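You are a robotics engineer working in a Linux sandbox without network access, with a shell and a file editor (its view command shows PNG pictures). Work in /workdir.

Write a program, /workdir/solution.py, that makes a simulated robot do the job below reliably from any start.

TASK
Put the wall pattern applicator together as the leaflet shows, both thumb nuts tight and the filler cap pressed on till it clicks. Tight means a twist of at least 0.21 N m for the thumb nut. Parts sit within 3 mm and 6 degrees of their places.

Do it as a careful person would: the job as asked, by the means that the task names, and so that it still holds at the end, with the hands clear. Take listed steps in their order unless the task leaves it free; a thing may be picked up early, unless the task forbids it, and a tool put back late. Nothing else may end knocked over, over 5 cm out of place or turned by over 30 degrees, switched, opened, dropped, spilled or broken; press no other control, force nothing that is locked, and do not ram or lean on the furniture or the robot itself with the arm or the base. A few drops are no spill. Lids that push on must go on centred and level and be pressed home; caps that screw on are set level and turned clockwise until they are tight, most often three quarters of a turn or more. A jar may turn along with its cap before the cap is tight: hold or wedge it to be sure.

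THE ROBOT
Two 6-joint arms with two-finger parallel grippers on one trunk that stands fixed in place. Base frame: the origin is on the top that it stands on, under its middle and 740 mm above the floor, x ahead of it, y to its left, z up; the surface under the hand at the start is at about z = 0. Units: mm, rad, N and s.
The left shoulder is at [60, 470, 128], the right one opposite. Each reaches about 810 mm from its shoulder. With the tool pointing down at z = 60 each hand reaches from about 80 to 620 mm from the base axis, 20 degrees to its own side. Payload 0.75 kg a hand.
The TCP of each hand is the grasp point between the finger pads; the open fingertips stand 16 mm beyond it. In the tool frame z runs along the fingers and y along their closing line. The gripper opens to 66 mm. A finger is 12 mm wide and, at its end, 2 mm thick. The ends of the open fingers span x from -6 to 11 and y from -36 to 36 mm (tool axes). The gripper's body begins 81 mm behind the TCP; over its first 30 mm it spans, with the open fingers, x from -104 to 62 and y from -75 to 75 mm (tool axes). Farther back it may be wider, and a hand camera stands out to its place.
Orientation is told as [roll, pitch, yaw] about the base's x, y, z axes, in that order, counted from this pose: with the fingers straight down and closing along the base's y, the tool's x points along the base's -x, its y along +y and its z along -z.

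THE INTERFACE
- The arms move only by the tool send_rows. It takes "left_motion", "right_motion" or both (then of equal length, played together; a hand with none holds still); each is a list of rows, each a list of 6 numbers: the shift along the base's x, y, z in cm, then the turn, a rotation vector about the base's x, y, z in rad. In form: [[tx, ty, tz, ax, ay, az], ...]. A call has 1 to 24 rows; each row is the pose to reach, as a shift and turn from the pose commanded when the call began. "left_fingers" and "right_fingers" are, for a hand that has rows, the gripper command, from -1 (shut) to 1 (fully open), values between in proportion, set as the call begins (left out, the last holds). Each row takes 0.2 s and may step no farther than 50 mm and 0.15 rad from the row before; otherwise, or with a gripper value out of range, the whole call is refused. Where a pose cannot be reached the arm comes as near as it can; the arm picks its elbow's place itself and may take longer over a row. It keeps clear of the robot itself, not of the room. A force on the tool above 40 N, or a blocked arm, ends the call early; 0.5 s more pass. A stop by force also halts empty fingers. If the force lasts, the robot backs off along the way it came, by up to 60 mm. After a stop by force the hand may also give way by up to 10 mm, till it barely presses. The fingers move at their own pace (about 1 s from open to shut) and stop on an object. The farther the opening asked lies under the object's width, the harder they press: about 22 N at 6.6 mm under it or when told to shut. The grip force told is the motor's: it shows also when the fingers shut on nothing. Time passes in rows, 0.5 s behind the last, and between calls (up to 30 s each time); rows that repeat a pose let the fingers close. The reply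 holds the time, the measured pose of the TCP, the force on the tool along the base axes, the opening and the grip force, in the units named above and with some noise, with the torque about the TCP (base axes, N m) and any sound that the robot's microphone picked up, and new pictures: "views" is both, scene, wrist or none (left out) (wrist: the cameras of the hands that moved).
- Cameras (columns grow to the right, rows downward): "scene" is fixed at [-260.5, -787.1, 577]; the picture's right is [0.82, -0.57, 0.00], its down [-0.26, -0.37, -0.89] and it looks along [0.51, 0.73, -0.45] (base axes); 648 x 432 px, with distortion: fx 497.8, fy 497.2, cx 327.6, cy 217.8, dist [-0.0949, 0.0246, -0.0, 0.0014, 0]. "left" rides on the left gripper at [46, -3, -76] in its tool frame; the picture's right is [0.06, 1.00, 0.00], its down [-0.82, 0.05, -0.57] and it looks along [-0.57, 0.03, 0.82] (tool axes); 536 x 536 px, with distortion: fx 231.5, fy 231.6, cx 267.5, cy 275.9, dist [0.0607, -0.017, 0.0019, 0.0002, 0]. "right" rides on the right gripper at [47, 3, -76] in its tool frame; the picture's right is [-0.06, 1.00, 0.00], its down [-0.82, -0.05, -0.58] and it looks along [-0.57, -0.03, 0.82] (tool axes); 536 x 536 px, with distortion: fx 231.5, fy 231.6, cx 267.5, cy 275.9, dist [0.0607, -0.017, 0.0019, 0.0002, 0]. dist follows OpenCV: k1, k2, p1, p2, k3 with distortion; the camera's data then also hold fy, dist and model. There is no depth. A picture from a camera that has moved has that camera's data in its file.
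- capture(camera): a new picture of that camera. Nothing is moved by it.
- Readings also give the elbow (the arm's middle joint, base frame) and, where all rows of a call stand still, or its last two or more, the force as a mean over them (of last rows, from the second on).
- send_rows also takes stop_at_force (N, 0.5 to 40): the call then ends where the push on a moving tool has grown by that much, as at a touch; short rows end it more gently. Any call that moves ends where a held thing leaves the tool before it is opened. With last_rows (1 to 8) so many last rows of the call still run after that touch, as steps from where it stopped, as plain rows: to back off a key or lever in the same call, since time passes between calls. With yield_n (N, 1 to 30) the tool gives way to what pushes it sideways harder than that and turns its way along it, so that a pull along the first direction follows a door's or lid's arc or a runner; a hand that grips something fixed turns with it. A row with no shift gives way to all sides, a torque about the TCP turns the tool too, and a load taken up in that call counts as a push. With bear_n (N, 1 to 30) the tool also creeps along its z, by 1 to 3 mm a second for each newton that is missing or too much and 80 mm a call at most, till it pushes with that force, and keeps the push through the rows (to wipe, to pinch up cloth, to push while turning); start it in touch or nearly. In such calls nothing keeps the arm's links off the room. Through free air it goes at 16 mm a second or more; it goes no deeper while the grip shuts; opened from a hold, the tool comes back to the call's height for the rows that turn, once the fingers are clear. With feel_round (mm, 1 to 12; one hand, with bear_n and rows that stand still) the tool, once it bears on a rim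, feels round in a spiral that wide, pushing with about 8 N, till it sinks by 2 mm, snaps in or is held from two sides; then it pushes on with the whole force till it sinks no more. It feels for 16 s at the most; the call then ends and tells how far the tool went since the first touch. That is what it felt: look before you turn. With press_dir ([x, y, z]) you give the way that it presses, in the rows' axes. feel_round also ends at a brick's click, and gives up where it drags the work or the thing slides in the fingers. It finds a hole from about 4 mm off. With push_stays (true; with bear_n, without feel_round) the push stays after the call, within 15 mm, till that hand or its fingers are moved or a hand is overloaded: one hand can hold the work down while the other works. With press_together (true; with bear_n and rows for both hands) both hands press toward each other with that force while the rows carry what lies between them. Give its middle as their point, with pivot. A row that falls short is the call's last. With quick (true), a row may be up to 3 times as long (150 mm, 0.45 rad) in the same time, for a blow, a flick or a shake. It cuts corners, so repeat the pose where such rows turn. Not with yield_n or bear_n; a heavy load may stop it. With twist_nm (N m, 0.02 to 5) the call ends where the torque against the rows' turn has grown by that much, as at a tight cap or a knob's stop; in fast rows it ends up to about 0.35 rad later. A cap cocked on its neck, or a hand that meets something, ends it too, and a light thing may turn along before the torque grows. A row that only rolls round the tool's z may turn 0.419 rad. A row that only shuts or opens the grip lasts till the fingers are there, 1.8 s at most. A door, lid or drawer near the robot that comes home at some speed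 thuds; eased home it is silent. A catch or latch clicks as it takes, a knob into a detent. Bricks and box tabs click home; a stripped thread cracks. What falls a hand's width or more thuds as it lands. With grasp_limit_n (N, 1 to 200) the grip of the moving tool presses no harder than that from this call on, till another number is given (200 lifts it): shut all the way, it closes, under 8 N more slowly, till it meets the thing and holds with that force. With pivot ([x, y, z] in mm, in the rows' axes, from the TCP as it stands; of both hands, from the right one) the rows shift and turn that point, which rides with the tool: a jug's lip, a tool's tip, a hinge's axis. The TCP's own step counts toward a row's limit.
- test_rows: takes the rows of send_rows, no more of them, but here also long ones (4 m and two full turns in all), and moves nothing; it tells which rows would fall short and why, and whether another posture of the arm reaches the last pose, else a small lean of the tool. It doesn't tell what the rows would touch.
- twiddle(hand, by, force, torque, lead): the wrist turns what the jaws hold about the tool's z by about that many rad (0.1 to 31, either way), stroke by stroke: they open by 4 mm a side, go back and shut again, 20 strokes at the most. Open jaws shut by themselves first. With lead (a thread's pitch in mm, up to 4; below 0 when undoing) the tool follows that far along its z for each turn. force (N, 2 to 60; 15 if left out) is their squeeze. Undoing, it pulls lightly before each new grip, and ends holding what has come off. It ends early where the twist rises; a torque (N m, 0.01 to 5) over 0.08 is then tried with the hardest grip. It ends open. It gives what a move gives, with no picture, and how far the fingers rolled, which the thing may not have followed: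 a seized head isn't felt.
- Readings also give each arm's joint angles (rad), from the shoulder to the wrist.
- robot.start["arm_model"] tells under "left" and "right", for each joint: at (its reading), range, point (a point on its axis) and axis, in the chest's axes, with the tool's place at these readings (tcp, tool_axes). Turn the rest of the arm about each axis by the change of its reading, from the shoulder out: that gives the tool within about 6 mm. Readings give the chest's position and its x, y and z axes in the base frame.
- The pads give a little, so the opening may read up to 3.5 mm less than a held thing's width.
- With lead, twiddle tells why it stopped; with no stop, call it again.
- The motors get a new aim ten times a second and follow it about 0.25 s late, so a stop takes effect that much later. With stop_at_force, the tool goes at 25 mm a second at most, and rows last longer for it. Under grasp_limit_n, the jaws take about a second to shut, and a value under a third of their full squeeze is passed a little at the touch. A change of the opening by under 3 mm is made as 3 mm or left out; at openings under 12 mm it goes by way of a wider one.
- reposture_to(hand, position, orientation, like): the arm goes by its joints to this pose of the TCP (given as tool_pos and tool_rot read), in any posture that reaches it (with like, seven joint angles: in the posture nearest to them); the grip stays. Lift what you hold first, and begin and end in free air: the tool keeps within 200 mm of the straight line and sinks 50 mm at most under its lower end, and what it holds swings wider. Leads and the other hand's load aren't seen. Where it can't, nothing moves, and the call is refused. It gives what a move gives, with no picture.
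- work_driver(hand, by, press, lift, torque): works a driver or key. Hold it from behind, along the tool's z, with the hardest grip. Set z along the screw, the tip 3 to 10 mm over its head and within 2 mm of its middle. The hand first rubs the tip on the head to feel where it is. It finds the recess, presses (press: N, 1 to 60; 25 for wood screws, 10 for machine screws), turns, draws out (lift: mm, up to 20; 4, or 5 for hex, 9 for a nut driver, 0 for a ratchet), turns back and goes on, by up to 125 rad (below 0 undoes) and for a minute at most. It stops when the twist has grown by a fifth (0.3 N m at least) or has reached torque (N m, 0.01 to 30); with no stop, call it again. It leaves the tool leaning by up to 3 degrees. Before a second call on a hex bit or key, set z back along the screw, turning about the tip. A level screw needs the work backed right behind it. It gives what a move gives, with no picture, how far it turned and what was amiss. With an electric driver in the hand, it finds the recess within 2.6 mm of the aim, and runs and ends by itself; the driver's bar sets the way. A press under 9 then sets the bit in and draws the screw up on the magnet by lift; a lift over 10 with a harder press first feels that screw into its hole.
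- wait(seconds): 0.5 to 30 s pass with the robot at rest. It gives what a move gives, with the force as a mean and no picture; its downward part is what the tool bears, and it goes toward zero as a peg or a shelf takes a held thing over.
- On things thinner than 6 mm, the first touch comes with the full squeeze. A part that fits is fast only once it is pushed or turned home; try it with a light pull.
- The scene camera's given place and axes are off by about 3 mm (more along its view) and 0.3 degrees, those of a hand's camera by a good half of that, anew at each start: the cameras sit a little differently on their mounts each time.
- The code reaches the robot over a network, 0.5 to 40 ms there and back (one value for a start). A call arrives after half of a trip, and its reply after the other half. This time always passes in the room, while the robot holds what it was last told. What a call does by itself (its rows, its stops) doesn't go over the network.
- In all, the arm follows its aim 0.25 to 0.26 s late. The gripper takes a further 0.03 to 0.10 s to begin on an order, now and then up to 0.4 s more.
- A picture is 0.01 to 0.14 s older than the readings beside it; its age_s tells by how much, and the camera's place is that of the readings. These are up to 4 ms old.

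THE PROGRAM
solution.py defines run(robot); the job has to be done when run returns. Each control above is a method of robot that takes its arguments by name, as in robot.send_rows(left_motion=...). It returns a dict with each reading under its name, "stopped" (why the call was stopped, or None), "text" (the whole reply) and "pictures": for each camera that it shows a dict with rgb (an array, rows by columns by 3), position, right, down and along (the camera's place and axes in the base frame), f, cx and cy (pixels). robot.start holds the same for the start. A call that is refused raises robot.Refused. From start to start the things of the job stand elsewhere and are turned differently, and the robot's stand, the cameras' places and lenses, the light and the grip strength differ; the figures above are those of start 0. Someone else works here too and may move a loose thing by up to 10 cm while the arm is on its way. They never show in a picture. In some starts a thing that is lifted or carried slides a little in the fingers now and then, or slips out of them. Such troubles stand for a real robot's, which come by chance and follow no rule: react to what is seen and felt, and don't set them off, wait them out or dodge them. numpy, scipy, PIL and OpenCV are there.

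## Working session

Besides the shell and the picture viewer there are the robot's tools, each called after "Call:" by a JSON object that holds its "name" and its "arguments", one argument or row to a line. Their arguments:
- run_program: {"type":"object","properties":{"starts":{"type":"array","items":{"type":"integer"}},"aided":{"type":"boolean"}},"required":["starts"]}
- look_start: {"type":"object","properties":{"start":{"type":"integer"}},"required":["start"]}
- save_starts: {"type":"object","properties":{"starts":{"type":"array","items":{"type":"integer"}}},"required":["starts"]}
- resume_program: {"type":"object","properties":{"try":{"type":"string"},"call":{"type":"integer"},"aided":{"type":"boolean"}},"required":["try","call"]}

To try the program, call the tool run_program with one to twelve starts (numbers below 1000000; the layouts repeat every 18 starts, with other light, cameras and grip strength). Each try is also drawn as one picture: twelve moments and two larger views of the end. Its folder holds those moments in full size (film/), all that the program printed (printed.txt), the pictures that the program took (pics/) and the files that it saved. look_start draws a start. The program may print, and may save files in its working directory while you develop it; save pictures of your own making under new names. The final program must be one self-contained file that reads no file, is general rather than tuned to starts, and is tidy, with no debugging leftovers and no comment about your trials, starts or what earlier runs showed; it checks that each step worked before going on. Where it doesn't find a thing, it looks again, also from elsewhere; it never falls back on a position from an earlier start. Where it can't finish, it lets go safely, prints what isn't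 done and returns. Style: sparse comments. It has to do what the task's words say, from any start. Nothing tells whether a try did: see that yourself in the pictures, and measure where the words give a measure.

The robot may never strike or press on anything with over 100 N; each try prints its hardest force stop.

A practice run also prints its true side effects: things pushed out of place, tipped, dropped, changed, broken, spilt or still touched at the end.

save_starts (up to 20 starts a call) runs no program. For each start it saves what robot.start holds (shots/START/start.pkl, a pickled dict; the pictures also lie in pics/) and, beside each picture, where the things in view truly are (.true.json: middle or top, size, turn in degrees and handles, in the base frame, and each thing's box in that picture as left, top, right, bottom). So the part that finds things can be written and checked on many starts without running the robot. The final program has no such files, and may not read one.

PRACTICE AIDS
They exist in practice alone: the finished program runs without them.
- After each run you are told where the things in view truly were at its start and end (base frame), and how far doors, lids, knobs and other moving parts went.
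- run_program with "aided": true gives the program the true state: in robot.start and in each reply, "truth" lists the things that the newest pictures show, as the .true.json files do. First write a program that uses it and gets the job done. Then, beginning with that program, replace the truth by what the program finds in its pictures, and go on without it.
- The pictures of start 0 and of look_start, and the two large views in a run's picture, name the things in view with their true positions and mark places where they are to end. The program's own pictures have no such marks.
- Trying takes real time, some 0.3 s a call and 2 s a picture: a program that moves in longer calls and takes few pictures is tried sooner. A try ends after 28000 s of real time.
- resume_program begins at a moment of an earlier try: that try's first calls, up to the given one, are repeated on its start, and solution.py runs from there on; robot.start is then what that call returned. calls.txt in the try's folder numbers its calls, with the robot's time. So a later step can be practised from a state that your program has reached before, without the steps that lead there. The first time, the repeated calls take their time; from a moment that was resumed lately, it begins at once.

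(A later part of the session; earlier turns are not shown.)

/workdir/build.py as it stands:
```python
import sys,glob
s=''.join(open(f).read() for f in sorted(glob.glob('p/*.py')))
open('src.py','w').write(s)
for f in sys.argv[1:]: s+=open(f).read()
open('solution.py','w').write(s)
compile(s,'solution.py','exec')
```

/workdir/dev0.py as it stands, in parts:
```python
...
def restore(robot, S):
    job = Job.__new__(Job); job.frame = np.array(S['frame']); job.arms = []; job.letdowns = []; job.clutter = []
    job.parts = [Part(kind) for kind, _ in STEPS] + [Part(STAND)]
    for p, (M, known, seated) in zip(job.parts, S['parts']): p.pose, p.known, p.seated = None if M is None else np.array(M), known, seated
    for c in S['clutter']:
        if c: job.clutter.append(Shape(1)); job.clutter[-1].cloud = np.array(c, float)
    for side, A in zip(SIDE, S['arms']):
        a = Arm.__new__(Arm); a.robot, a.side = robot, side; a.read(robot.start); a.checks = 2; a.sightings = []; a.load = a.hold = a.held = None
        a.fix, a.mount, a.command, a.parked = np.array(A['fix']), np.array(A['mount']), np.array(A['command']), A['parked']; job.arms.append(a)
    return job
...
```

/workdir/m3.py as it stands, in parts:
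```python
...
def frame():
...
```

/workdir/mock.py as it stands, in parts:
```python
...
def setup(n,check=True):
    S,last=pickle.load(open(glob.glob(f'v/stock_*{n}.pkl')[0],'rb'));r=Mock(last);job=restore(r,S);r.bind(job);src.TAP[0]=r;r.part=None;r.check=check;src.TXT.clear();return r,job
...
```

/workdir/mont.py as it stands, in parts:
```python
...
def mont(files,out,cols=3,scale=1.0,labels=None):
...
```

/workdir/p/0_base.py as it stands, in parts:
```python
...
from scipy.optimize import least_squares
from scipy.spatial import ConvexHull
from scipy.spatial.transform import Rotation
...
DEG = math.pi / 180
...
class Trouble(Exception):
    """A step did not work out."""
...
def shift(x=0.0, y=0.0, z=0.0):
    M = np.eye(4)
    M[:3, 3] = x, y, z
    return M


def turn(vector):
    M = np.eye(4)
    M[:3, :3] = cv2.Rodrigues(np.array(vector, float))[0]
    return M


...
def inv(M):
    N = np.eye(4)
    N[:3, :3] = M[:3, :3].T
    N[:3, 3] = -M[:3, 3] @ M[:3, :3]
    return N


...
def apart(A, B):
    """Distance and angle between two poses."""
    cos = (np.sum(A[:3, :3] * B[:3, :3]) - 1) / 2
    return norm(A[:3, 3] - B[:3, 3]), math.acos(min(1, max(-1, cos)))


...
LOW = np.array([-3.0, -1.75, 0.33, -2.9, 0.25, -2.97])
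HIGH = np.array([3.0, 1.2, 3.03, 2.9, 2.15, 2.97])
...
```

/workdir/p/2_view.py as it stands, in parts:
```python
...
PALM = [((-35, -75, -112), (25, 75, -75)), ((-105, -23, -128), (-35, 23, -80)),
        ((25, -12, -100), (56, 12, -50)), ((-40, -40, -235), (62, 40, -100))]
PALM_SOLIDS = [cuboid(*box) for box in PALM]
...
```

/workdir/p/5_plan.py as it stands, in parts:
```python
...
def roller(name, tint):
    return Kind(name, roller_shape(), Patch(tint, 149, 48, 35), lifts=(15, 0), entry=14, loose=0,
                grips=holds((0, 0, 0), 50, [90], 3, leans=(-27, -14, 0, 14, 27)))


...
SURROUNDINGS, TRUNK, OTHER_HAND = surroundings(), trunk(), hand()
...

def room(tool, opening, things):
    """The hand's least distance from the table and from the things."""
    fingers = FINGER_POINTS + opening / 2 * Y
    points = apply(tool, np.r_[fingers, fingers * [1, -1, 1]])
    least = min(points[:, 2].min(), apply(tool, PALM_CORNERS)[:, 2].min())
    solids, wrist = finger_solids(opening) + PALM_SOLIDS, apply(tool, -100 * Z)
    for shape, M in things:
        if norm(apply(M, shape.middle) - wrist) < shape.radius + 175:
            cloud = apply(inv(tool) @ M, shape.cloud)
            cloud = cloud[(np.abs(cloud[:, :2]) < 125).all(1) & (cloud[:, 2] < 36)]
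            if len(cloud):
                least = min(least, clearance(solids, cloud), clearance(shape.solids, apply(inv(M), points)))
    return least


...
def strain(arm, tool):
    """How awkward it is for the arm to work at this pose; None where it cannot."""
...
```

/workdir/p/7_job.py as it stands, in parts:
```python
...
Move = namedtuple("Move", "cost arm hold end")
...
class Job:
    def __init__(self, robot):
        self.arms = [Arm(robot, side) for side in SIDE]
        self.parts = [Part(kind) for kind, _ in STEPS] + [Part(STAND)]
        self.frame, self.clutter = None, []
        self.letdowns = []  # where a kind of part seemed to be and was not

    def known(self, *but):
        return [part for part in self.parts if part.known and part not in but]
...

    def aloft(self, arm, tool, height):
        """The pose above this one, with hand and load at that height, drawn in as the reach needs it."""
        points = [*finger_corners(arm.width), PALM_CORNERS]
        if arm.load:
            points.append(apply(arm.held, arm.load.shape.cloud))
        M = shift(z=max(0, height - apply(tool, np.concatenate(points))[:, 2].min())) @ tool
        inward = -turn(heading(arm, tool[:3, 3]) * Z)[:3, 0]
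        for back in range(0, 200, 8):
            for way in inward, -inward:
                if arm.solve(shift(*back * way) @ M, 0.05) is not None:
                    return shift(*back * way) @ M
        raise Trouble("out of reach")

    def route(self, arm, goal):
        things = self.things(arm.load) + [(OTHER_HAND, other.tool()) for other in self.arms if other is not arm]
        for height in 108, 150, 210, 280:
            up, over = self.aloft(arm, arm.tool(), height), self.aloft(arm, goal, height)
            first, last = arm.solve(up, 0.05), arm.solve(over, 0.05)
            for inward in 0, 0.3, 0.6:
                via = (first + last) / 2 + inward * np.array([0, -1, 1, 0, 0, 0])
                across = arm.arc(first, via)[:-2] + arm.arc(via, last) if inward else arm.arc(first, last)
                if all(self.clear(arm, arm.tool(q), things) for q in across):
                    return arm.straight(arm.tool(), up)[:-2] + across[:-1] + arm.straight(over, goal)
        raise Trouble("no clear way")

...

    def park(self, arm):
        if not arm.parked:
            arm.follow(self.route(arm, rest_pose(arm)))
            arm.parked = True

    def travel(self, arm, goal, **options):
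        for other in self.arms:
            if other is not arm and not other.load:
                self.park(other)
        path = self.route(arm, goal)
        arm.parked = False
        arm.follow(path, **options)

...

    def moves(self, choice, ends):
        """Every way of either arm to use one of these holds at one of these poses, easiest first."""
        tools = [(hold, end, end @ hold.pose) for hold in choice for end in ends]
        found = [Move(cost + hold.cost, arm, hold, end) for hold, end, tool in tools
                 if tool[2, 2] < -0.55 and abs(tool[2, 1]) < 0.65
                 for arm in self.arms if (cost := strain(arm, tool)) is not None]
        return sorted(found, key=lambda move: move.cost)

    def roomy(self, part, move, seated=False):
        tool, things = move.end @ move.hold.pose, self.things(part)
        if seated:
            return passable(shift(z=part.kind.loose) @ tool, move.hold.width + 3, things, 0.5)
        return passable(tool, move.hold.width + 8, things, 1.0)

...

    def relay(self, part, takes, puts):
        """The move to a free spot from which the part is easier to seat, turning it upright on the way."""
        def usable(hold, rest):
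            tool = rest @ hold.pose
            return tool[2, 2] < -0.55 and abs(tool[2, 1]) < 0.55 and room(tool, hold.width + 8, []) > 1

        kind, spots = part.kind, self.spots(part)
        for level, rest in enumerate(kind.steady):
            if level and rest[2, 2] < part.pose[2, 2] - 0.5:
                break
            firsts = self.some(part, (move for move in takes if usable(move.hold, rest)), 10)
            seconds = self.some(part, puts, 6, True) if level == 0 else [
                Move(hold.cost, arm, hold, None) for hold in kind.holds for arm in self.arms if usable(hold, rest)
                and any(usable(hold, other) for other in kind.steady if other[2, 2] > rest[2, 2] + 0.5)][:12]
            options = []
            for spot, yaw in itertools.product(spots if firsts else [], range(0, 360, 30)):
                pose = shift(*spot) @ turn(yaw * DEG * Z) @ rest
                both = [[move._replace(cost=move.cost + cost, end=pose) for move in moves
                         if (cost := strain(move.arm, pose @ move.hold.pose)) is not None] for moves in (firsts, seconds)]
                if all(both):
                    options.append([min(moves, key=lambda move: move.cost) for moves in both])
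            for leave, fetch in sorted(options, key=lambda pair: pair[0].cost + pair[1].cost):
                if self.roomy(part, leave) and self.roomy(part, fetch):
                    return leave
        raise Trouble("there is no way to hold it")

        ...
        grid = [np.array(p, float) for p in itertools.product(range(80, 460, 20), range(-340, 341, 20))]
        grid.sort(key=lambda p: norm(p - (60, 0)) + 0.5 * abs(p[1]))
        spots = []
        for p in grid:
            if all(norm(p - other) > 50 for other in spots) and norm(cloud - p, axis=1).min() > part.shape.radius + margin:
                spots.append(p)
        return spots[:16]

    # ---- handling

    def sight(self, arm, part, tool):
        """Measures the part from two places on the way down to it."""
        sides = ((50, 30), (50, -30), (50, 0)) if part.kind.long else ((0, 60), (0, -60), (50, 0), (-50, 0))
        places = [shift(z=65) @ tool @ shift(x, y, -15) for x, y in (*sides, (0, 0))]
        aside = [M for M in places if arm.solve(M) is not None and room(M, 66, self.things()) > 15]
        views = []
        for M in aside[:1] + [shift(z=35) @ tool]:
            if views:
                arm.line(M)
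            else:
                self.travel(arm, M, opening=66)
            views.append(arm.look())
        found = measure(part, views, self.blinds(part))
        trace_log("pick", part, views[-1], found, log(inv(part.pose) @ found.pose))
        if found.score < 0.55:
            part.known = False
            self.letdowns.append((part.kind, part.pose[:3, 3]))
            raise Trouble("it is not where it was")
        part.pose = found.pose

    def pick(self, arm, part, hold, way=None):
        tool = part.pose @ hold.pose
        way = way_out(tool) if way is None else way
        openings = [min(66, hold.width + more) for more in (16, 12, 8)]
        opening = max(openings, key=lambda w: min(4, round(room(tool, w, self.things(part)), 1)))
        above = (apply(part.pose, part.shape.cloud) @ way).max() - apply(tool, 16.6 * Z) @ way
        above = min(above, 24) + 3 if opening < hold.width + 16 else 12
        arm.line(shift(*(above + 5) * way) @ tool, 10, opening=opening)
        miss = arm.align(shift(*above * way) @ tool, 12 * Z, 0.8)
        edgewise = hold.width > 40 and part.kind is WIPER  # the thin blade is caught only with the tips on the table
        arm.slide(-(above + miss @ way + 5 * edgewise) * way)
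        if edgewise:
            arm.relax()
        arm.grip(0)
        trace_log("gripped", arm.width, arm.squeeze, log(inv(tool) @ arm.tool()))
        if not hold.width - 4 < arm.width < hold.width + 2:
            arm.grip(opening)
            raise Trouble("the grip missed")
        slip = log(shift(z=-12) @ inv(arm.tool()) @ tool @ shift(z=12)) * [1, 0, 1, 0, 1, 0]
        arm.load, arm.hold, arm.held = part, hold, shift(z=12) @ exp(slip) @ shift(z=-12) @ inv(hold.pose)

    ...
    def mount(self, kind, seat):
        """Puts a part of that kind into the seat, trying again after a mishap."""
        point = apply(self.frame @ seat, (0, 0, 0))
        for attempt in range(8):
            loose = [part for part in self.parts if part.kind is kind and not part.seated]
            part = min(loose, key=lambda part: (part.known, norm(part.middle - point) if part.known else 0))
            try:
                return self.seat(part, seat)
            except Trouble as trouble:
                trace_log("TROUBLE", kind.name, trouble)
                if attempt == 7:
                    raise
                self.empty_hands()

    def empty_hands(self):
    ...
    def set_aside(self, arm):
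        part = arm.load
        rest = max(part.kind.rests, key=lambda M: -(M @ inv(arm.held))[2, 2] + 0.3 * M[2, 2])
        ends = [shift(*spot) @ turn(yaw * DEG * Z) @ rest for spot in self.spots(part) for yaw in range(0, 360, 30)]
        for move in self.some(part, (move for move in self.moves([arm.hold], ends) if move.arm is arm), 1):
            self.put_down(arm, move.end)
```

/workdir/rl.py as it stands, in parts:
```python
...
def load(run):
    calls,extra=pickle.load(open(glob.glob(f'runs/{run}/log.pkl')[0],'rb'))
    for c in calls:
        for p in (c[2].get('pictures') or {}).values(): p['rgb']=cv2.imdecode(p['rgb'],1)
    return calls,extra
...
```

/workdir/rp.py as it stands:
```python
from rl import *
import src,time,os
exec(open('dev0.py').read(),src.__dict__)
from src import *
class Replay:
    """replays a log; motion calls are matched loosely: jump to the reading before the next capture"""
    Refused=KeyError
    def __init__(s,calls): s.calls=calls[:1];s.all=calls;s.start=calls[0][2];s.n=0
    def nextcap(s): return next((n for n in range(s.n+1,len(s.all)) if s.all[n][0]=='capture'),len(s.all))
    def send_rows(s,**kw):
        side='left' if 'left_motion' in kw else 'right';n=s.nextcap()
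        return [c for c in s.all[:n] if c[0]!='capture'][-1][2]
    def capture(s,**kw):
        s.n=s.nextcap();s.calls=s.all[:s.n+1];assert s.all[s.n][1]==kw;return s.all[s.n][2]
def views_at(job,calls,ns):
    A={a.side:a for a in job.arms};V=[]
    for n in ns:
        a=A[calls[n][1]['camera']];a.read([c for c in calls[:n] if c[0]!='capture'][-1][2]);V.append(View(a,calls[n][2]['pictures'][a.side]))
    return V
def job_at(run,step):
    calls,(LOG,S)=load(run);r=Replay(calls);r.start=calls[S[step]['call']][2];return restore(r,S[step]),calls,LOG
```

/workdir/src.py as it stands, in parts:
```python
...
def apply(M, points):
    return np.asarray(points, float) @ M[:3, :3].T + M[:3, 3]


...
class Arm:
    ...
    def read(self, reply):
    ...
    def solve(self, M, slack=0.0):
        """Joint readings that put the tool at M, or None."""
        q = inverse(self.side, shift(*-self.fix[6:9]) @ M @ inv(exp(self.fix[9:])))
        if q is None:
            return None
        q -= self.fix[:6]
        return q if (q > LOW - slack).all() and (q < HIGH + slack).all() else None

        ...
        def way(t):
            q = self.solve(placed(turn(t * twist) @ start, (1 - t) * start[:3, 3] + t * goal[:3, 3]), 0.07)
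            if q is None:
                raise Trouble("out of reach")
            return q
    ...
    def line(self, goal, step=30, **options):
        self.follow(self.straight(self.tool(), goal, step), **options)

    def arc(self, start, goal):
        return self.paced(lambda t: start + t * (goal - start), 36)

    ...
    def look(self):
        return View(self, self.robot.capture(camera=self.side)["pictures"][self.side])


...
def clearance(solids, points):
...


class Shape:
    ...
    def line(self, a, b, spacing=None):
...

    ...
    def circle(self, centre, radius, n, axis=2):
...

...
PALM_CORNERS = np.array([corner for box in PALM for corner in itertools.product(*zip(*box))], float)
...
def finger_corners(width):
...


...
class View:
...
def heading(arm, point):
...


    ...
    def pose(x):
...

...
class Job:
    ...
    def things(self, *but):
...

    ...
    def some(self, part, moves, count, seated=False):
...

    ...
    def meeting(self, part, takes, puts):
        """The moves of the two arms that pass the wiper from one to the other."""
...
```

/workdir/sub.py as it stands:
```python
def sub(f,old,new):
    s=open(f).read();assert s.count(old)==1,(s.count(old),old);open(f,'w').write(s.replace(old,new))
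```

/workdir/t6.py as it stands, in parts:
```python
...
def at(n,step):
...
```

```bash
cd /workdir && python3 - <<'E'
from sub import sub
sub('p/2_view.py',"((25, -12, -100), (56, 12, -50))","((25, -12, -100), (53, 12, -52))")
sub('p/5_plan.py',"entry=14, loose=0,","entry=14, loose=2,")
sub('p/5_plan.py',"leans=(-27, -14, 0, 14, 27)","leans=(-27, -20, 0, 20, 27)")
E
python3 build.py dev0.py;(seq 100 117 | OMP_NUM_THREADS=1 timeout 570 xargs -P2 -n1 python3 mock.py) 2>&1 | sed 's/np.float64//g' | grep -v '^ *$' | cut -c1-330 | tail -70
```

```text
Traceback (most recent call last):
  File "/workdir/mock.py", line 62, in <module>
    print(n,'sim %ds cpu %ds'%(r.r['t'],time.time()-t0),*out,{k:v for k,v in r.worst.items() if v[0]<0 and 'put_down' not in v and k!=14})
                                                                                                           ^^^^^^^^^^^^^^^^^^^
ValueError: The truth value of an array with more than one element is ambiguous. Use a.any() or a.all()
Traceback (most recent call last):
  File "/workdir/mock.py", line 62, in <module>
    print(n,'sim %ds cpu %ds'%(r.r['t'],time.time()-t0),*out,{k:v for k,v in r.worst.items() if v[0]<0 and 'put_down' not in v and k!=14})
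                                                                                                           ^^^^^^^^^^^^^^^^^^^
ValueError: The truth value of an array with more than one element is ambiguous. Use a.any() or a.all()
Traceback (most recent call last):
  File "/workdir/mock.py", line 62, in <module>
    print(n,'sim %ds cpu %ds'%(r.r['t'],time.time()-t0),*out,{k:v for k,v in r.worst.items() if v[0]<0 and 'put_down' not in v and k!=14})
                                                                                                           ^^^^^^^^^^^^^^^^^^^
ValueError: The truth value of an array with more than one element is ambiguous. Use a.any() or a.all()
Traceback (most recent call last):
  File "/workdir/mock.py", line 62, in <module>
    print(n,'sim %ds cpu %ds'%(r.r['t'],time.time()-t0),*out,{k:v for k,v in r.worst.items() if v[0]<0 and 'put_down' not in v and k!=14})
                                                                                                           ^^^^^^^^^^^^^^^^^^^
ValueError: The truth value of an array with more than one element is ambiguous. Use a.any() or a.all()
Traceback (most recent call last):
  File "/workdir/mock.py", line 62, in <module>
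    print(n,'sim %ds cpu %ds'%(r.r['t'],time.time()-t0),*out,{k:v for k,v in r.worst.items() if v[0]<0 and 'put_down' not in v and k!=14})
                                                                                                           ^^^^^^^^^^^^^^^^^^^
ValueError: The truth value of an array with more than one element is ambiguous. Use a.any() or a.all()
Traceback (most recent call last):
  File "/workdir/mock.py", line 62, in <module>
    print(n,'sim %ds cpu %ds'%(r.r['t'],time.time()-t0),*out,{k:v for k,v in r.worst.items() if v[0]<0 and 'put_down' not in v and k!=14})
                                                                                                           ^^^^^^^^^^^^^^^^^^^
ValueError: The truth value of an array with more than one element is ambiguous. Use a.any() or a.all()
Traceback (most recent call last):
  File "/workdir/mock.py", line 62, in <module>
    print(n,'sim %ds cpu %ds'%(r.r['t'],time.time()-t0),*out,{k:v for k,v in r.worst.items() if v[0]<0 and 'put_down' not in v and k!=14})
                                                                                                           ^^^^^^^^^^^^^^^^^^^
ValueError: The truth value of an array with more than one element is ambiguous. Use a.any() or a.all()
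Traceback (most recent call last):
  File "/workdir/mock.py", line 62, in <module>
    print(n,'sim %ds cpu %ds'%(r.r['t'],time.time()-t0),*out,{k:v for k,v in r.worst.items() if v[0]<0 and 'put_down' not in v and k!=14})
                                                                                                           ^^^^^^^^^^^^^^^^^^^
ValueError: The truth value of an array with more than one element is ambiguous. Use a.any() or a.all()
Traceback (most recent call last):
  File "/workdir/mock.py", line 62, in <module>
    print(n,'sim %ds cpu %ds'%(r.r['t'],time.time()-t0),*out,{k:v for k,v in r.worst.items() if v[0]<0 and 'put_down' not in v and k!=14})
                                                                                                           ^^^^^^^^^^^^^^^^^^^
ValueError: The truth value of an array with more than one element is ambiguous. Use a.any() or a.all()
Traceback (most recent call last):
  File "/workdir/mock.py", line 62, in <module>
    print(n,'sim %ds cpu %ds'%(r.r['t'],time.time()-t0),*out,{k:v for k,v in r.worst.items() if v[0]<0 and 'put_down' not in v and k!=14})
                                                                                                           ^^^^^^^^^^^^^^^^^^^
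ValueError: The truth value of an array with more than one element is ambiguous. Use a.any() or a.all()
Traceback (most recent call last):
  File "/workdir/mock.py", line 62, in <module>
    print(n,'sim %ds cpu %ds'%(r.r['t'],time.time()-t0),*out,{k:v for k,v in r.worst.items() if v[0]<0 and 'put_down' not in v and k!=14})
                                                                                                           ^^^^^^^^^^^^^^^^^^^
ValueError: The truth value of an array with more than one element is ambiguous. Use a.any() or a.all()
Traceback (most recent call last):
  File "/workdir/mock.py", line 62, in <module>
    print(n,'sim %ds cpu %ds'%(r.r['t'],time.time()-t0),*out,{k:v for k,v in r.worst.items() if v[0]<0 and 'put_down' not in v and k!=14})
                                                                                                           ^^^^^^^^^^^^^^^^^^^
ValueError: The truth value of an array with more than one element is ambiguous. Use a.any() or a.all()
Traceback (most recent call last):
  File "/workdir/mock.py", line 62, in <module>
    print(n,'sim %ds cpu %ds'%(r.r['t'],time.time()-t0),*out,{k:v for k,v in r.worst.items() if v[0]<0 and 'put_down' not in v and k!=14})
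                                                                                                           ^^^^^^^^^^^^^^^^^^^
ValueError: The truth value of an array with more than one element is ambiguous. Use a.any() or a.all()
Traceback (most recent call last):
  File "/workdir/mock.py", line 62, in <module>
    print(n,'sim %ds cpu %ds'%(r.r['t'],time.time()-t0),*out,{k:v for k,v in r.worst.items() if v[0]<0 and 'put_down' not in v and k!=14})
                                                                                                           ^^^^^^^^^^^^^^^^^^^
ValueError: The truth value of an array with more than one element is ambiguous. Use a.any() or a.all()
```

```bash
cd /workdir && sed -i "s/'put_down' not in v and/v[3]!='put_down' and/" mock.py; (seq 100 117 | OMP_NUM_THREADS=1 timeout 570 xargs -P2 -n1 python3 mock.py) 2>&1 | sed 's/np.float64//g' | grep -v '^ *$' | cut -c1-330 | tail -45
```

```text
100 sim 817s cpu 14s 0:LL 1:rrLL 2:rrLL 3:RR 4:RR 5:RR 6:LL 7:LL 8:LL 9:RR 10:LL 11:RR 12:rrLL 13:rrRR 14:RR {}
101 sim 764s cpu 17s 0:rrLL 1:rrLL 2:LL 3:rrLL 4:RR 5:RR 6:LL 7:LL 8:LL 9:RR 
  FAIL 10 keeper bar there is no way to hold it 11:RR 12:LL 13:RR 14:LL {}
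102 sim 844s cpu 16s 0:LL 1:rrLL 2:rrLL 3:RR 4:RR 5:rrLL 6:LL 7:LL 8:LL 9:RR 10:rrLL 11:RR 12:rrLL 13:RR 14:RR {2: ((-0.5), 'right', array([83.,  5., 44.]), 'pick', 'pick')}
104 sim 819s cpu 14s 0:LL 1:rrLL 2:rrLL 3:RR 4:RR 5:RR 6:LL 7:LL 8:LL 9:RR 10:rrLL 11:RR 12:rrLL 13:RR 14:RR {}
105 sim 811s cpu 15s 0:LL 1:rrLL 2:rrLL 3:RR 4:rrRR 5:RR 6:LL 7:LL 8:LL 9:RR 10:rrLL 11:RR 12:LL 13:RR 14:RR {}
106 sim 917s cpu 17s 0:LL 1:LL 2:LL 3:LL 4:rrLL 5:rrLL 6:LL 7:LL 8:LL 9:rr 10:rrLL 11:RR 12:LL 13:rrLL 14:llLL {9: ((-1.8), 'right', array([ 268., -301.,   15.]), 'pick', 'fetch')}
103 sim 775s cpu 67s 0:LL 1:LL 2:rrLL 3:RR 4:RR 5:RR 6:LL 7:LL 8:LL 
  FAIL 9 wiper no clear way 
  FAIL 10 keeper bar there is no way to hold it 
  FAIL 11 keeper bar there is no way to hold it 
  FAIL 12 thumb nut out of reach 
  FAIL 13 thumb nut no clear way 
  FAIL 14 filler cap no clear way {9: ((-2.3), 'right', array([ 93., -90., 284.]), 'line', 'sight'), 12: ((-39.8), 'right', array([ 328., -197.,   60.]), 'line', 'sight'), 13: ((-26.8), 'right', array([ 324., -201.,  232.]), 'empty_hands', 'mount')}
107 sim 771s cpu 14s 0:LL 1:rrLL 2:rrLL 3:RR 4:RR 5:RR 6:LL 7:LL 8:LL 9:RR 10:RR 11:RR 12:rrLL 13:RR 14:RR {}
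108 sim 825s cpu 15s 0:rrLL 1:rrLL 2:rrLL 3:RR 4:RR 5:RR 6:LL 7:LL 8:LL 9:RR 10:LL 11:RR 12:LL 13:rrRR 14:RR {}
109 sim 847s cpu 16s 0:LL 1:rrLL 2:rrLL 3:RR 4:RR 5:RR 6:LL 7:LL 8:LL 9:rr 10:rrLL 11:RR 12:rrLL 13:RR 14:RR {9: ((-1.8), 'right', array([ 534., -310.,   15.]), 'pick', 'fetch')}
110 sim 725s cpu 12s 0:LL 1:LL 2:rrLL 3:RR 4:RR 5:RR 6:LL 7:LL 8:LL 9:RR 10:RR 11:RR 12:rrLL 13:RR 14:RR {}
112 sim 762s cpu 13s 0:LL 1:LL 2:rrLL 3:RR 4:RR 5:RR 6:LL 7:LL 8:LL 9:RR 10:rrLL 
  218 TROUBLE keeper bar no clear way
 11:RR 12:rrLL 13:RR 14:RR {}
113 sim 773s cpu 14s 0:rrLL 1:LL 2:rrLL 3:RR 4:RR 5:RR 6:LL 7:LL 8:LL 9:RR 10:LL 11:RR 12:rrLL 13:RR 14:LL {4: ((-3.4), 'right', array([ 416., -229.,   51.]), 'line', 'pick'), 12: ((-3.0), 'right', array([353., -94.,  40.]), 'line', 'pick')}
114 sim 832s cpu 22s 0:rrLL 1:rrLL 2:rrLL 3:RR 4:RR 5:RR 6:LL 7:LL 8:LL 9:rr 10:LL 11:RR 12:rrLL 13:RR 
  FAIL 14 filler cap no clear way {9: ((-1.5), 'right', array([ 581., -203.,   15.]), 'pick', 'fetch')}
111 sim 949s cpu 73s 0:rrLL 1:rrLL 2:rrLL 3:RR 4:RR 5:RR 6:LL 7:LL 8:LL 
  FAIL 9 wiper no clear way 10:LL 
  FAIL 11 keeper bar there is no way to hold it 12:LL 
  FAIL 13 thumb nut there is no way to hold it 
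  FAIL 14 filler cap there is no way to hold it {9: ((-2.5), 'right', array([ 521., -132.,   14.]), 'pick', 'pick')}
116 sim 839s cpu 15s 0:rrLL 1:rrLL 2:rrLL 3:RR 4:RR 5:RR 6:LL 7:LL 8:LL 9:rr 10:LL 11:RR 12:rrLL 13:RR 14:RR {9: ((-1.4), 'right', array([ 553., -316.,   15.]), 'pick', 'fetch')}
115 sim 592s cpu 41s 0:LL 1:LL 2:LL 3:RR 4:RR 5:RR 6:LL 7:LL 8:LL 
  FAIL 9 wiper there is no way to hold it 10:LL 
  FAIL 11 keeper bar there is no way to hold it 
  FAIL 12 thumb nut there is no way to hold it 
  FAIL 13 thumb nut there is no way to hold it 14:LL {9: ((-1.9), 'right', array([ 358., -172.,   15.]), 'pick', 'fetch')}
117 sim 552s cpu 37s 0:LL 
  FAIL 1 bearing block no clear way 
  FAIL 2 bearing block no clear way 3:RR 
  FAIL 4 bearing block no clear way 
  FAIL 5 bearing block no clear way 6:LL 7:LL 8:LL 
  FAIL 9 wiper there is no way to hold it 10:RR 11:RR 12:RR 13:RR 14:RR {3: ((-13.9), 'right', array([ 136., -249.,  177.]), 'travel', 'sight')}
```

```bash
cd /workdir && cat > top.py <<'E'
import cv2,numpy as np
from src import *
def top(job,name='v/a.png',extra=()):
    im=np.full((800,1200,3),255,np.uint8)
    def px(p): return (int(600-p[1]),int(750-p[0]))
    for shape,M in list(job.things())+list(extra):
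        for p in apply(M,shape.cloud):
            if shape in job.clutter: cv2.circle(im,px(p),1,(200,200,200) if p[2]<10 else (255,160,0) if p[2]<20 else (0,160,0) if p[2]<40 else (0,0,255),-1)
            else: cv2.circle(im,px(p),1,(0,0,0),-1)
    return im
E
cat > t7.py <<'E'
from t6 import *
from top import top
ims=[]
for n in 101,117,115,114:
    r,job=setup(n);ims.append(top(job));print(n,job.frame[:2,3])
mont(ims,'v/a.png',2,.7,labels=['101','117','115','114'])
E
python3 t7.py 2>&1 | tail
```

```text
101 [263.95 130.96]
117 [260.58 -70.56]
115 [265.67 129.42]
114 [262.56  26.8 ]
```

View /workdir/v/a.png

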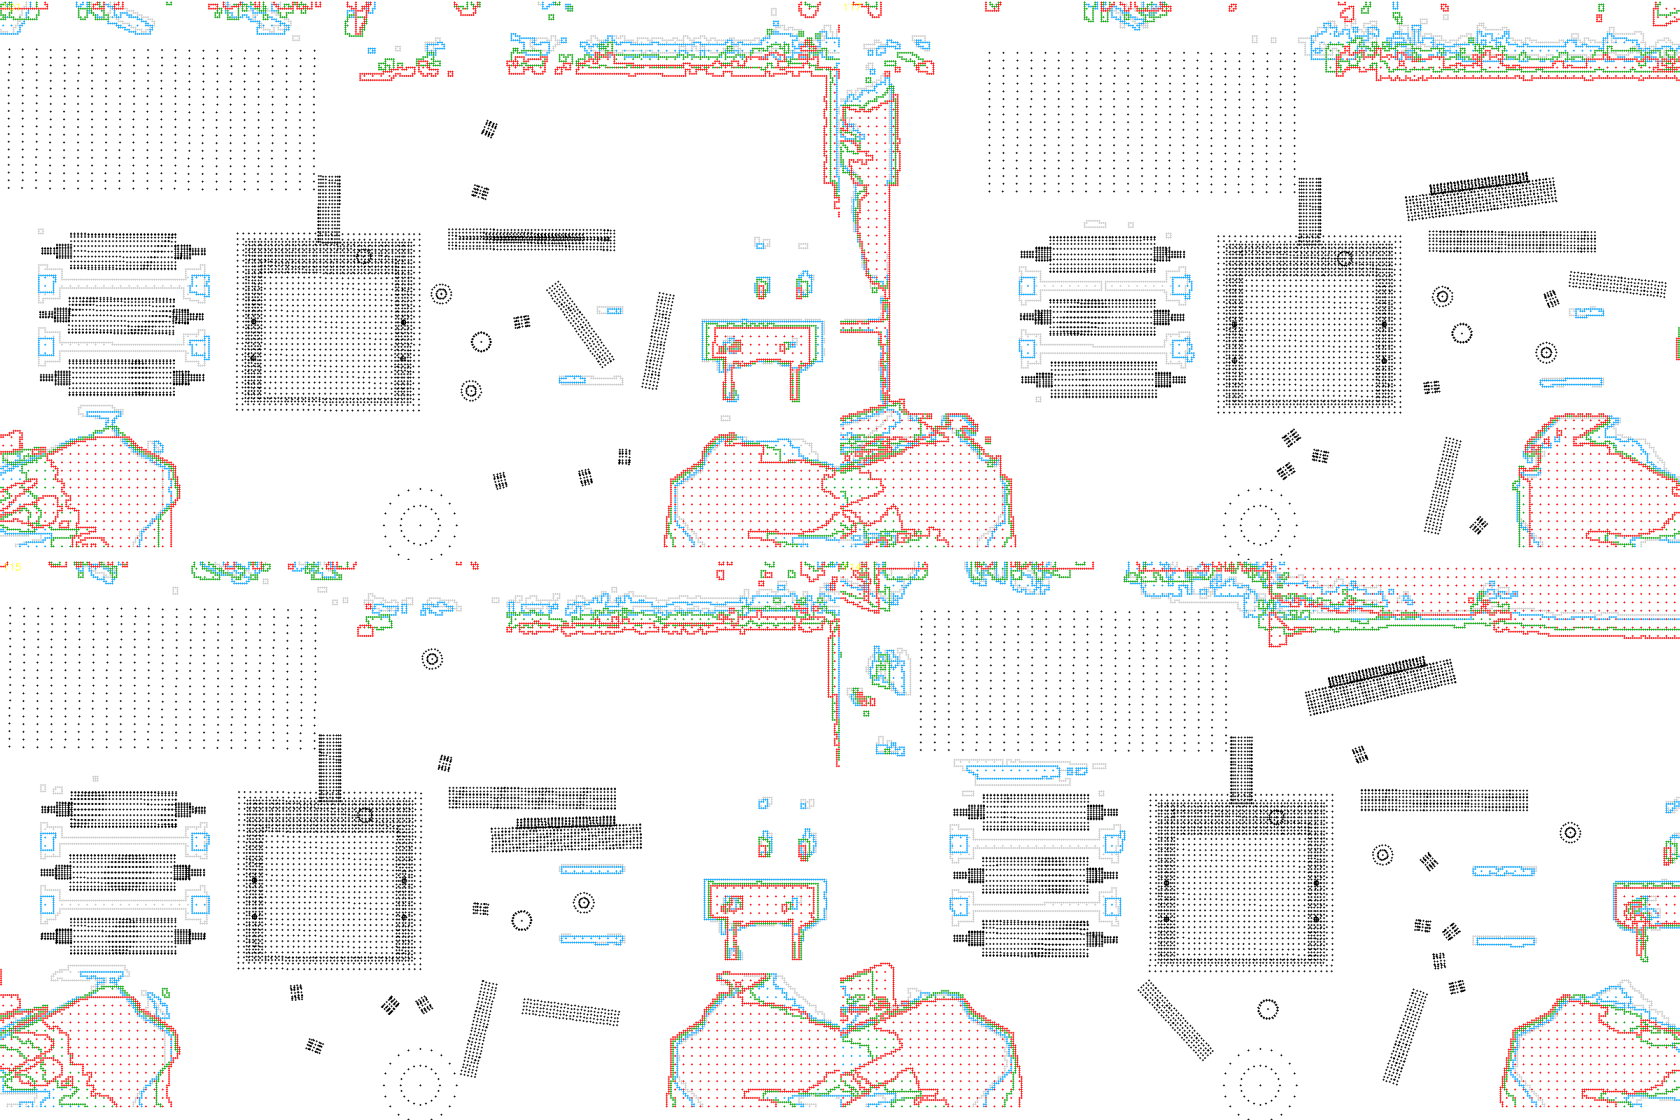

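```bash
cd /workdir && cat > t7.py <<'E'
from t6 import *
for n in 103,106,109,111,114,115,116,117:
    r,job,part,takes,puts=at(n,9)
    T=job.some(part,takes,999);P=job.some(part,puts,999,True)
    print(n,part.middle,len(takes),len(T),[(m.arm.side,round(m.cost,1)) for m in T],[min([round(m.cost,1) for m in P if m.arm is a],default=None) for a in job.arms])
    try: take,put=job.meeting(part,takes,puts)
    except Trouble as e: print('   ',e);continue
    print('    ',take.end[:3,3],'axis',take.end[:3,1],[(m.arm.side,(take.end@m.hold.pose)[:3,2],m.hold.pose[1,3].round()) for m in (take,put)])
E
python3 t7.py 2>&1 | sed 's/np.float64//g'| tail -30
```

```text
103 [ 393.83 -184.45    4.61] 4 4 [('right', (1.6)), ('right', (1.6)), ('right', (2.3)), ('right', (2.4))] [(0.1), (0.9)]
     [  80. -120.  160.] axis [ 0.87 -0.5   0.  ] [('right', array([ 0.3 ,  0.52, -0.8 ]), (-37.0)), ('left', array([-0.35, -0.61, -0.71]), (27.0))]
106 [ 231.49 -301.77    4.68] 4 4 [('right', (1.6)), ('right', (1.6)), ('right', (2.3)), ('right', (2.5))] [(0.1), (2.8)]
     [100. 100. 160.] axis [0.87 0.5  0.  ] [('right', array([-0.3 ,  0.52, -0.8 ]), (37.0)), ('left', array([ 0.35, -0.61, -0.71]), (-27.0))]
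109 [ 557.32 -286.41    4.52] 4 4 [('right', (1.5)), ('right', (2.0)), ('right', (2.8)), ('right', (3.1))] [(0.2), (0.5)]
     [120.  80. 160.] axis [0.34 0.94 0.  ] [('right', array([-0.57,  0.21, -0.8 ]), (-33.0)), ('left', array([ 0.59, -0.4 , -0.7 ]), (25.0))]
111 [518.18 -95.25   4.72] 2 2 [('right', (2.3)), ('right', (2.6))] [(0.1), (0.6)]
     [  80. -120.  160.] axis [ 0.87 -0.5   0.  ] [('right', array([ 0.3 ,  0.52, -0.8 ]), (-37.0)), ('left', array([-0.35, -0.61, -0.71]), (27.0))]
114 [ 573.93 -170.73    4.66] 2 2 [('right', (2.8)), ('right', (3.0))] [(0.1), (0.3)]
     [  80. -160.  160.] axis [ 0.64 -0.77  0.  ] [('right', array([ 0.46,  0.39, -0.8 ]), (33.0)), ('left', array([-0.42, -0.58, -0.7 ]), (-25.0))]
115 [ 358.57 -209.01    4.64] 4 2 [('right', (1.6)), ('right', (2.4))] [(0.1), (1.0)]
     [ 100. -100.  160.] axis [ 0.87 -0.5   0.  ] [('right', array([ 0.3 ,  0.52, -0.8 ]), (-37.0)), ('left', array([-0.35, -0.61, -0.71]), (27.0))]
116 [ 563.92 -284.9     4.49] 4 4 [('right', (1.6)), ('right', (1.9)), ('right', (2.3)), ('right', (2.6))] [(0.1), (1.0)]
     [  80. -120.  160.] axis [ 0.34 -0.94  0.  ] [('right', array([ 0.57,  0.21, -0.8 ]), (33.0)), ('left', array([-0.59, -0.4 , -0.7 ]), (-25.0))]
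117 [ 471.29 -314.99    4.71] 4 4 [('right', (1.8)), ('right', (1.8)), ('right', (2.0)), ('right', (2.1))] [(0.5), (0.1)]
    there is no way to hold it
```

```bash
cd /workdir && python3 - <<'E'
from sub import sub
J='p/7_job.py'
s=open(J).read()
a=s.index("    def route(self, arm, goal):");b=s.index("    def park(self, arm):")
s=s[:a]+'''    def gap(self, arm, tool, things):
        """How far the hand and its load stay from the things, up to 15 mm."""
        least = min(15, room(tool, arm.width, things))
        if arm.load:
            points = apply(tool @ arm.held, arm.load.shape.cloud[::5])
            least = min(least, *(clearance(shape.solids, apply(inv(M), points)) for shape, M in things))
        return least

    def route(self, arm, goal):
        """Joint vectors that lead straight to a near goal, or else up, across and down to it."""
        things = self.things(arm.load) + [(OTHER_HAND, other.tool()) for other in self.arms if other is not arm]
        start, dice = arm.tool(), np.random.default_rng(len(self.snags))

        def clear(path, *ends):
            least = 0.7 * min(self.gap(arm, M, things) for M in ends) - 0.5
            return all(self.gap(arm, arm.tool(q), things) > least for q in path)

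        def straight(a, b):
            try:
                path = arm.straight(a, b)
            except Trouble:
                return None
            return path if clear(arm.straight(a, b, 12), a, b) else None

        distance, angle = apart(start, goal)
        if distance < 110 and angle < 0.6 and not arm.load and (direct := straight(start, goal)):
            return direct
        for height in 108, 150, 210, 280:
            rise = next((path for up in self.aloft(arm, start, height) if (path := straight(start, up))), None)
            over = next((over for over in self.aloft(arm, goal, height) if straight(over, goal)), None)
            if rise is None or over is None:
                continue
            first, last = rise[-1], arm.solve(over, 0.07)
            for k in range(14):
                via = first + dice.random(6) * (last - first) + dice.normal([0, -0.2, 0.1, 0, 0, 0], [0.2] * 3 + [0] * 3)
                across = arm.arc(first, via.clip(LOW, HIGH))[:-2] + arm.arc(via.clip(LOW, HIGH), last) if k else arm.arc(first, last)
                lowest = min(arm.tool(q)[2, 3] for q in across)
                if lowest > min(arm.tool(first)[2, 3], over[2, 3]) - 20 and clear(across, arm.tool(first), over):
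                    return rise[:-2] + across[:-1] + arm.straight(over, goal)
        raise Trouble("there is no clear way")

'''+s[b:]
a=s.index("    def aloft(self");b=s.index("    def gap(self")
s=s[:a]+'''    def aloft(self, arm, tool, height):
        """Poses within reach above this one, with hand and load at that height; the nearest first."""
        points = [*finger_corners(arm.width), PALM_CORNERS]
        if arm.load:
            points.append(apply(arm.held, arm.load.shape.cloud))
        M = shift(z=max(0, height - apply(tool, np.concatenate(points))[:, 2].min())) @ tool
        azimuth = heading(arm, tool[:3, 3])
        shifts = [shift(*turn((azimuth + a * DEG) * Z)[:3, 0] * back) for back in (10, 20, 35, 60, 90, 130)
                  for a in (180, 0, 120, -120)]
        return itertools.islice((S @ M for S in (np.eye(4), *shifts) if arm.solve(S @ M, 0.05) is not None), 8)

'''+s[b:]
a=s.index("    def relay(self");b=s.index("    # ---- handling")
s=s[:a]+'''    def places(self, part, rest):
        """Poses for the part on free table that lies well within both arms' reach."""
        cloud = np.concatenate([apply(M, shape.cloud) for shape, M in self.things(part)])
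        taken, outline = KDTree(cloud[cloud[:, 2] < 120, :2]), apply(rest, part.shape.cloud[::3])
        grid = sorted(itertools.product(range(80, 460, 20), range(-340, 341, 20)), key=lambda p: math.hypot(p[0] - 170, p[1]))
        spots, poses = [], []
        for spot in grid:
            if len(spots) < 16 and math.hypot(*spot) > 115 and all(math.dist(spot, other) > 35 for other in spots):
                turned = (shift(*spot) @ turn(yaw * DEG * Z) for yaw in range(0, 360, 30))
                free = [M @ rest for M in turned if taken.query(apply(M, outline)[:, :2])[0].min() > 20]
                spots += [spot] * bool(free)
                poses += free
        return poses

    def relay(self, part, takes, puts):
        """The move to a free place from which the part is easier to seat, turning it upright on the way."""
        def usable(hold, rest):
            tool = rest @ hold.pose
            return tool[2, 2] < -0.55 and abs(tool[2, 1]) < 0.55 and room(tool, hold.width + 8, []) > 1

        kind = part.kind
        for level, rest in enumerate(kind.steady):
            if level and rest[2, 2] < part.pose[2, 2] - 0.5:
                break
            firsts = self.some(part, (move for move in takes if usable(move.hold, rest)), 10)
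            seconds = self.some(part, puts, 6, True) if level == 0 else [
                Move(hold.cost, arm, hold, None) for hold in kind.holds for arm in self.arms if usable(hold, rest)
                and any(usable(hold, other) for other in kind.steady if other[2, 2] > rest[2, 2] + 0.5)][:12]
            options = []
            for pose in self.places(part, rest) if firsts else []:
                both = [[move._replace(cost=move.cost + cost, end=pose) for move in moves
                         if (cost := self.effort(move.arm, pose @ move.hold.pose)) is not None] for moves in (firsts, seconds)]
                if all(both):
                    options.append([min(moves, key=lambda move: move.cost) for moves in both])
            for pair in sorted(options, key=lambda pair: pair[0].cost + pair[1].cost):
                if all(self.roomy(part, move) and room(move.end @ move.hold.pose, 66, [(TRUNK, np.eye(4))], False) > 25
                       for move in pair):
                    return pair[0]
        raise Trouble("there is no way to hold it")

    def meeting(self, part, takes, puts):
        """The moves of the two arms that pass the wiper from one to the other."""
        takes, options = self.some(part, takes, 8), []
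        puts = [put for arm in self.arms for put in self.some(part, (put for put in puts if put.arm is arm), 40, True)]
        pairs = [(take.cost + put.cost - min(gap, 45) / 15, take, put) for take in takes for put in puts
                 if take.arm is not put.arm and (gap := room(take.hold.pose, 66, [(OTHER_HAND, put.hold.pose)], False)) > 20]
        poses = [shift(x, y, 190) @ turn(yaw * DEG * Z) @ turn(roll * DEG * Y) for x in (220, 300) for y in (-100, 0, 100)
                 for yaw in range(0, 360, 20) for roll in (-45, 45)]
        for (cost, take, put), pose in itertools.product(sorted(pairs, key=lambda pair: pair[0])[:10], poses):
            costs = [self.effort(move.arm, pose @ move.hold.pose) for move in (take, put)]
            if None not in costs:
                options.append((cost + sum(costs) + 2 * max(costs), pose, take, put))
        for _, pose, take, put in sorted(options, key=lambda option: option[0]):
            if all(room(pose @ move.hold.pose @ shift(z=-back), 66, self.things(part)) > 30
                   for move in (take, put) for back in (0, 90)):
                return take._replace(end=pose), put
        raise Trouble("there is no way to hold it")

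'''+s[b:]
open(J,'w').write(s)
sub(J,'''    def moves(self, choice, ends):''','''    def effort(self, arm, tool):
        """The arm's strain at this pose, and more where something like it went wrong before."""
        cost = strain(arm, tool)
        gaps = [apart(tool, M) for other, M in self.snags if other is arm and cost is not None]
        return cost and cost + sum(distance < 40 and angle < 0.3 for distance, angle in gaps)

    def moves(self, choice, ends):''')
sub(J,"for arm in self.arms if (cost := strain(arm, tool)) is not None]","for arm in self.arms if (cost := self.effort(arm, tool)) is not None]")
sub(J,"""        self.letdowns = []  # where a kind of part seemed to be and was not
""","""        self.letdowns = []  # where a kind of part seemed to be and was not
        self.snags = []  # the arms' goals when something went wrong
""")
sub(J,"""        path = self.route(arm, goal)
        arm.parked = False
""","""        self.goal = arm, goal
        path = self.route(arm, goal)
        arm.parked = False
""")
sub(J,"self.frame, self.clutter = None, []","self.frame, self.clutter, self.goal = None, [], None")
sub(J,"""        places = [shift(z=65) @ tool @ shift(x, y, -15) for x, y in (*sides, (0, 0))]
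        aside = [M for M in places if arm.solve(M) is not None and room(M, 66, self.things()) > 15]
        views = []
        for M in aside[:1] + [shift(z=35) @ tool]:
            if views:
                arm.line(M)
            else:
                self.travel(arm, M, opening=66)
            views.append(arm.look())
""","""        aside = [shift(z=65) @ tool @ shift(x, y, -back) for back in (15, 60) for x, y in (*sides, (0, 0))]
        above = [shift(z=z) @ tool @ shift(z=-back) for z, back in ((35, 0), (30, 15), (50, 0), (50, 30))]
        views = []
        for poses, least in (aside, 15), (above, 6):
            for M in [M for M in poses if arm.solve(M) is not None and room(M, 66, self.things()) > least][:1]:
                self.travel(arm, M, opening=66)
                views.append(arm.look())
        self.goal = arm, tool
        if not views:
            raise Trouble("there is no room for the hand")
""")
sub(J,"""        arm.line(shift(*(above + 5) * way) @ tool, 10, opening=opening)
""","""        arm.line(shift(*max(32, above + 8) * way) @ tool, 15, opening=opening)
        arm.line(shift(*(above + 5) * way) @ tool, 10)
""")
sub(J,"""        ends = [shift(*spot) @ turn(yaw * DEG * Z) @ rest for spot in self.spots(part) for yaw in range(0, 360, 30)]
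        for move in self.some(part, (move for move in self.moves([arm.hold], ends) if move.arm is arm), 1):
""","""        moves = self.moves([arm.hold], self.places(part, rest))
        for move in self.some(part, (move for move in moves if move.arm is arm), 1):
""")
sub(J,"""                if attempt == 7:
                    raise
""","""                if attempt == 7:
                    raise
                self.snags.append(self.goal)
""")
sub('p/0_base.py',"from scipy.spatial import ConvexHull","from scipy.spatial import ConvexHull, KDTree")
sub('p/5_plan.py','''def room(tool, opening, things):
    """The hand's least distance from the table and from the things."""''','''def room(tool, opening, things, table=True):
    """The hand's least distance from the things and the table."""''')
sub('p/5_plan.py',"apply(tool, PALM_CORNERS)[:, 2].min())\n","apply(tool, PALM_CORNERS)[:, 2].min()) if table else np.inf\n")
sub('dev0.py',"job.letdowns = [];","job.letdowns = []; job.snags = []; job.goal = (None, None);")
sub(J,"self.frame, self.clutter, self.goal = None, [], None","self.frame, self.clutter, self.goal = None, [], (None, None)")
E
python3 build.py dev0.py;(seq 100 117 | OMP_NUM_THREADS=1 timeout 570 xargs -P2 -n1 python3 mock.py) 2>&1 | sed 's/np.float64//g' | grep -v '^ *$' | cut -c1-330 | tail -45
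```

```text
100 sim 838s cpu 15s 0:LL 1:rrLL 2:rrLL 3:RR 4:RR 5:RR 6:LL 7:LL 8:LL 9:RR 10:LL 11:RR 12:rrLL 13:rrRR 14:RR {}
101 sim 862s cpu 15s 0:rrLL 1:rrLL 2:LL 3:rrLL 4:RR 5:RR 6:LL 7:LL 8:LL 9:RR 10:rrLL 11:RR 12:LL 13:RR 14:LL {}
103 sim 788s cpu 19s 0:LL 1:LL 2:rrLL 3:RR 4:RR 5:RR 6:LL 7:LL 8:LL 
  FAIL 9 wiper there is no way to hold it 10:rrLL 11:RR 12:rrLL 13:rrRR 14:RR {}
102 sim 909s cpu 27s 0:LL 1:rrLL 2:rrrrrrrrrrrrrrllLL(11s) 
  93 TROUBLE bearing block there is no way to bring it
 3:RR 4:RR 5:rrLL 6:LL 7:LL 8:LL 9:RR 10:rrLL 11:RR 12:rrLL 13:RR 14:RR {}
104 sim 845s cpu 15s 0:LL 1:rrLL 2:rrLL 3:RR 4:RR 5:RR 6:LL 7:LL 8:LL 9:RR 10:rrLL 11:RR 12:rrLL 13:RR 14:RR {}
105 sim 829s cpu 15s 0:LL 1:rrLL 2:rrLL 3:RR 4:rrRR 5:RR 6:LL 7:LL 8:LL 9:RR 10:rrLL 11:RR 12:LL 13:RR 14:RR {}
107 sim 793s cpu 14s 0:LL 1:rrLL 2:rrLL 3:RR 4:RR 5:RR 6:LL 7:LL 8:LL 9:RR 10:RR 11:RR 12:rrLL 13:RR 14:RR {}
106 sim 890s cpu 21s 0:LL 1:LL 2:LL 3:LL 4:rrLL 5:rrLL 6:LL 7:LL 8:LL 
  FAIL 9 wiper there is no way to hold it 10:rrLL 11:RR 12:LL 13:rrLL 14:llLL {}
108 sim 845s cpu 15s 0:rrLL 1:rrLL 2:rrLL 3:RR 4:RR 5:RR 6:LL 7:LL 8:LL 9:RR 10:LL 11:RR 12:LL 13:rrRR 14:RR {}
109 sim 872s cpu 17s 0:LL 1:rrLL 2:rrLL 3:RR 4:RR 5:RR 6:LL 7:LL 8:LL 9:rr 10:rrLL 11:RR 12:rrLL 13:RR 14:RR {9: ((-1.8), 'right', array([ 534., -310.,   15.]), 'pick', 'fetch')}
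110 sim 748s cpu 13s 0:LL 1:LL 2:rrLL 3:RR 4:RR 5:RR 6:LL 7:LL 8:LL 9:RR 10:RR 11:RR 12:rrLL 13:RR 14:RR {}
111 sim 774s cpu 19s 0:rrLL 1:rrLL 2:rrLL 3:RR 4:RR 5:RR 6:LL 7:LL 8:LL 
  FAIL 9 wiper there is no way to hold it 10:LL 11:RR 12:LL 13:RR 14:RR {}
112 sim 780s cpu 13s 0:LL 1:LL 2:rrLL 3:RR 4:RR 5:RR 6:LL 7:LL 8:LL 9:RR 10:rrLL 11:RR 12:rrLL 13:RR 14:RR {}
113 sim 798s cpu 14s 0:rrLL 1:LL 2:rrLL 3:RR 4:RR 5:RR 6:LL 7:LL 8:LL 9:RR 10:LL 11:RR 12:rrLL 13:RR 14:LL {4: ((-0.6), 'right', array([ 416., -228.,   59.]), 'line', 'pick')}
114 sim 933s cpu 26s 0:rrLL 1:rrLL 2:rrLL 3:RR 4:RR 5:RR 6:LL 7:LL 8:LL 9:rr 10:LL 11:RR 12:rrLL 13:RR 14:RRRRRRRRRRRRRRRRRRRRRRRRRRRRRR(9s) 
  432 TROUBLE filler cap there is no way to bring it
  449 TROUBLE filler cap there is no way to bring it
 {9: ((-1.5), 'right', array([ 581., -203.,   15.]), 'pick', 'fetch')}
115 sim 781s cpu 25s 0:LL 1:LL 2:LL 3:RR 4:RR 5:RRRRRRRRRRRRRRRRRRRRRRRRRRRRRRRRRRRRRRRRRRrrLL(10s) 
  110 TROUBLE bearing block there is no way to bring it
  127 TROUBLE bearing block there is no way to bring it
 6:LL 7:LL 8:LL 
  FAIL 9 wiper there is no way to hold it 10:LL 11:RR 12:rrLL 13:RR 14:LL {}
116 sim 799s cpu 19s 0:rrLL 1:rrLL 2:rrLL 3:RR 4:RR 5:RR 6:LL 7:LL 8:LL 
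  FAIL 9 wiper there is no way to hold it 10:LL 11:RR 12:rrLL 13:RR 14:RR {}
117 sim 734s cpu 13s 0:LL 1:llLL 2:RR 3:RR 4:RR 5:RR 6:LL 7:LL 8:LL 9:rr 10:RR 11:RR 12:RR 13:RR 14:RR {9: ((-2.0), 'right', array([ 476., -348.,   15.]), 'pick', 'fetch')}
```

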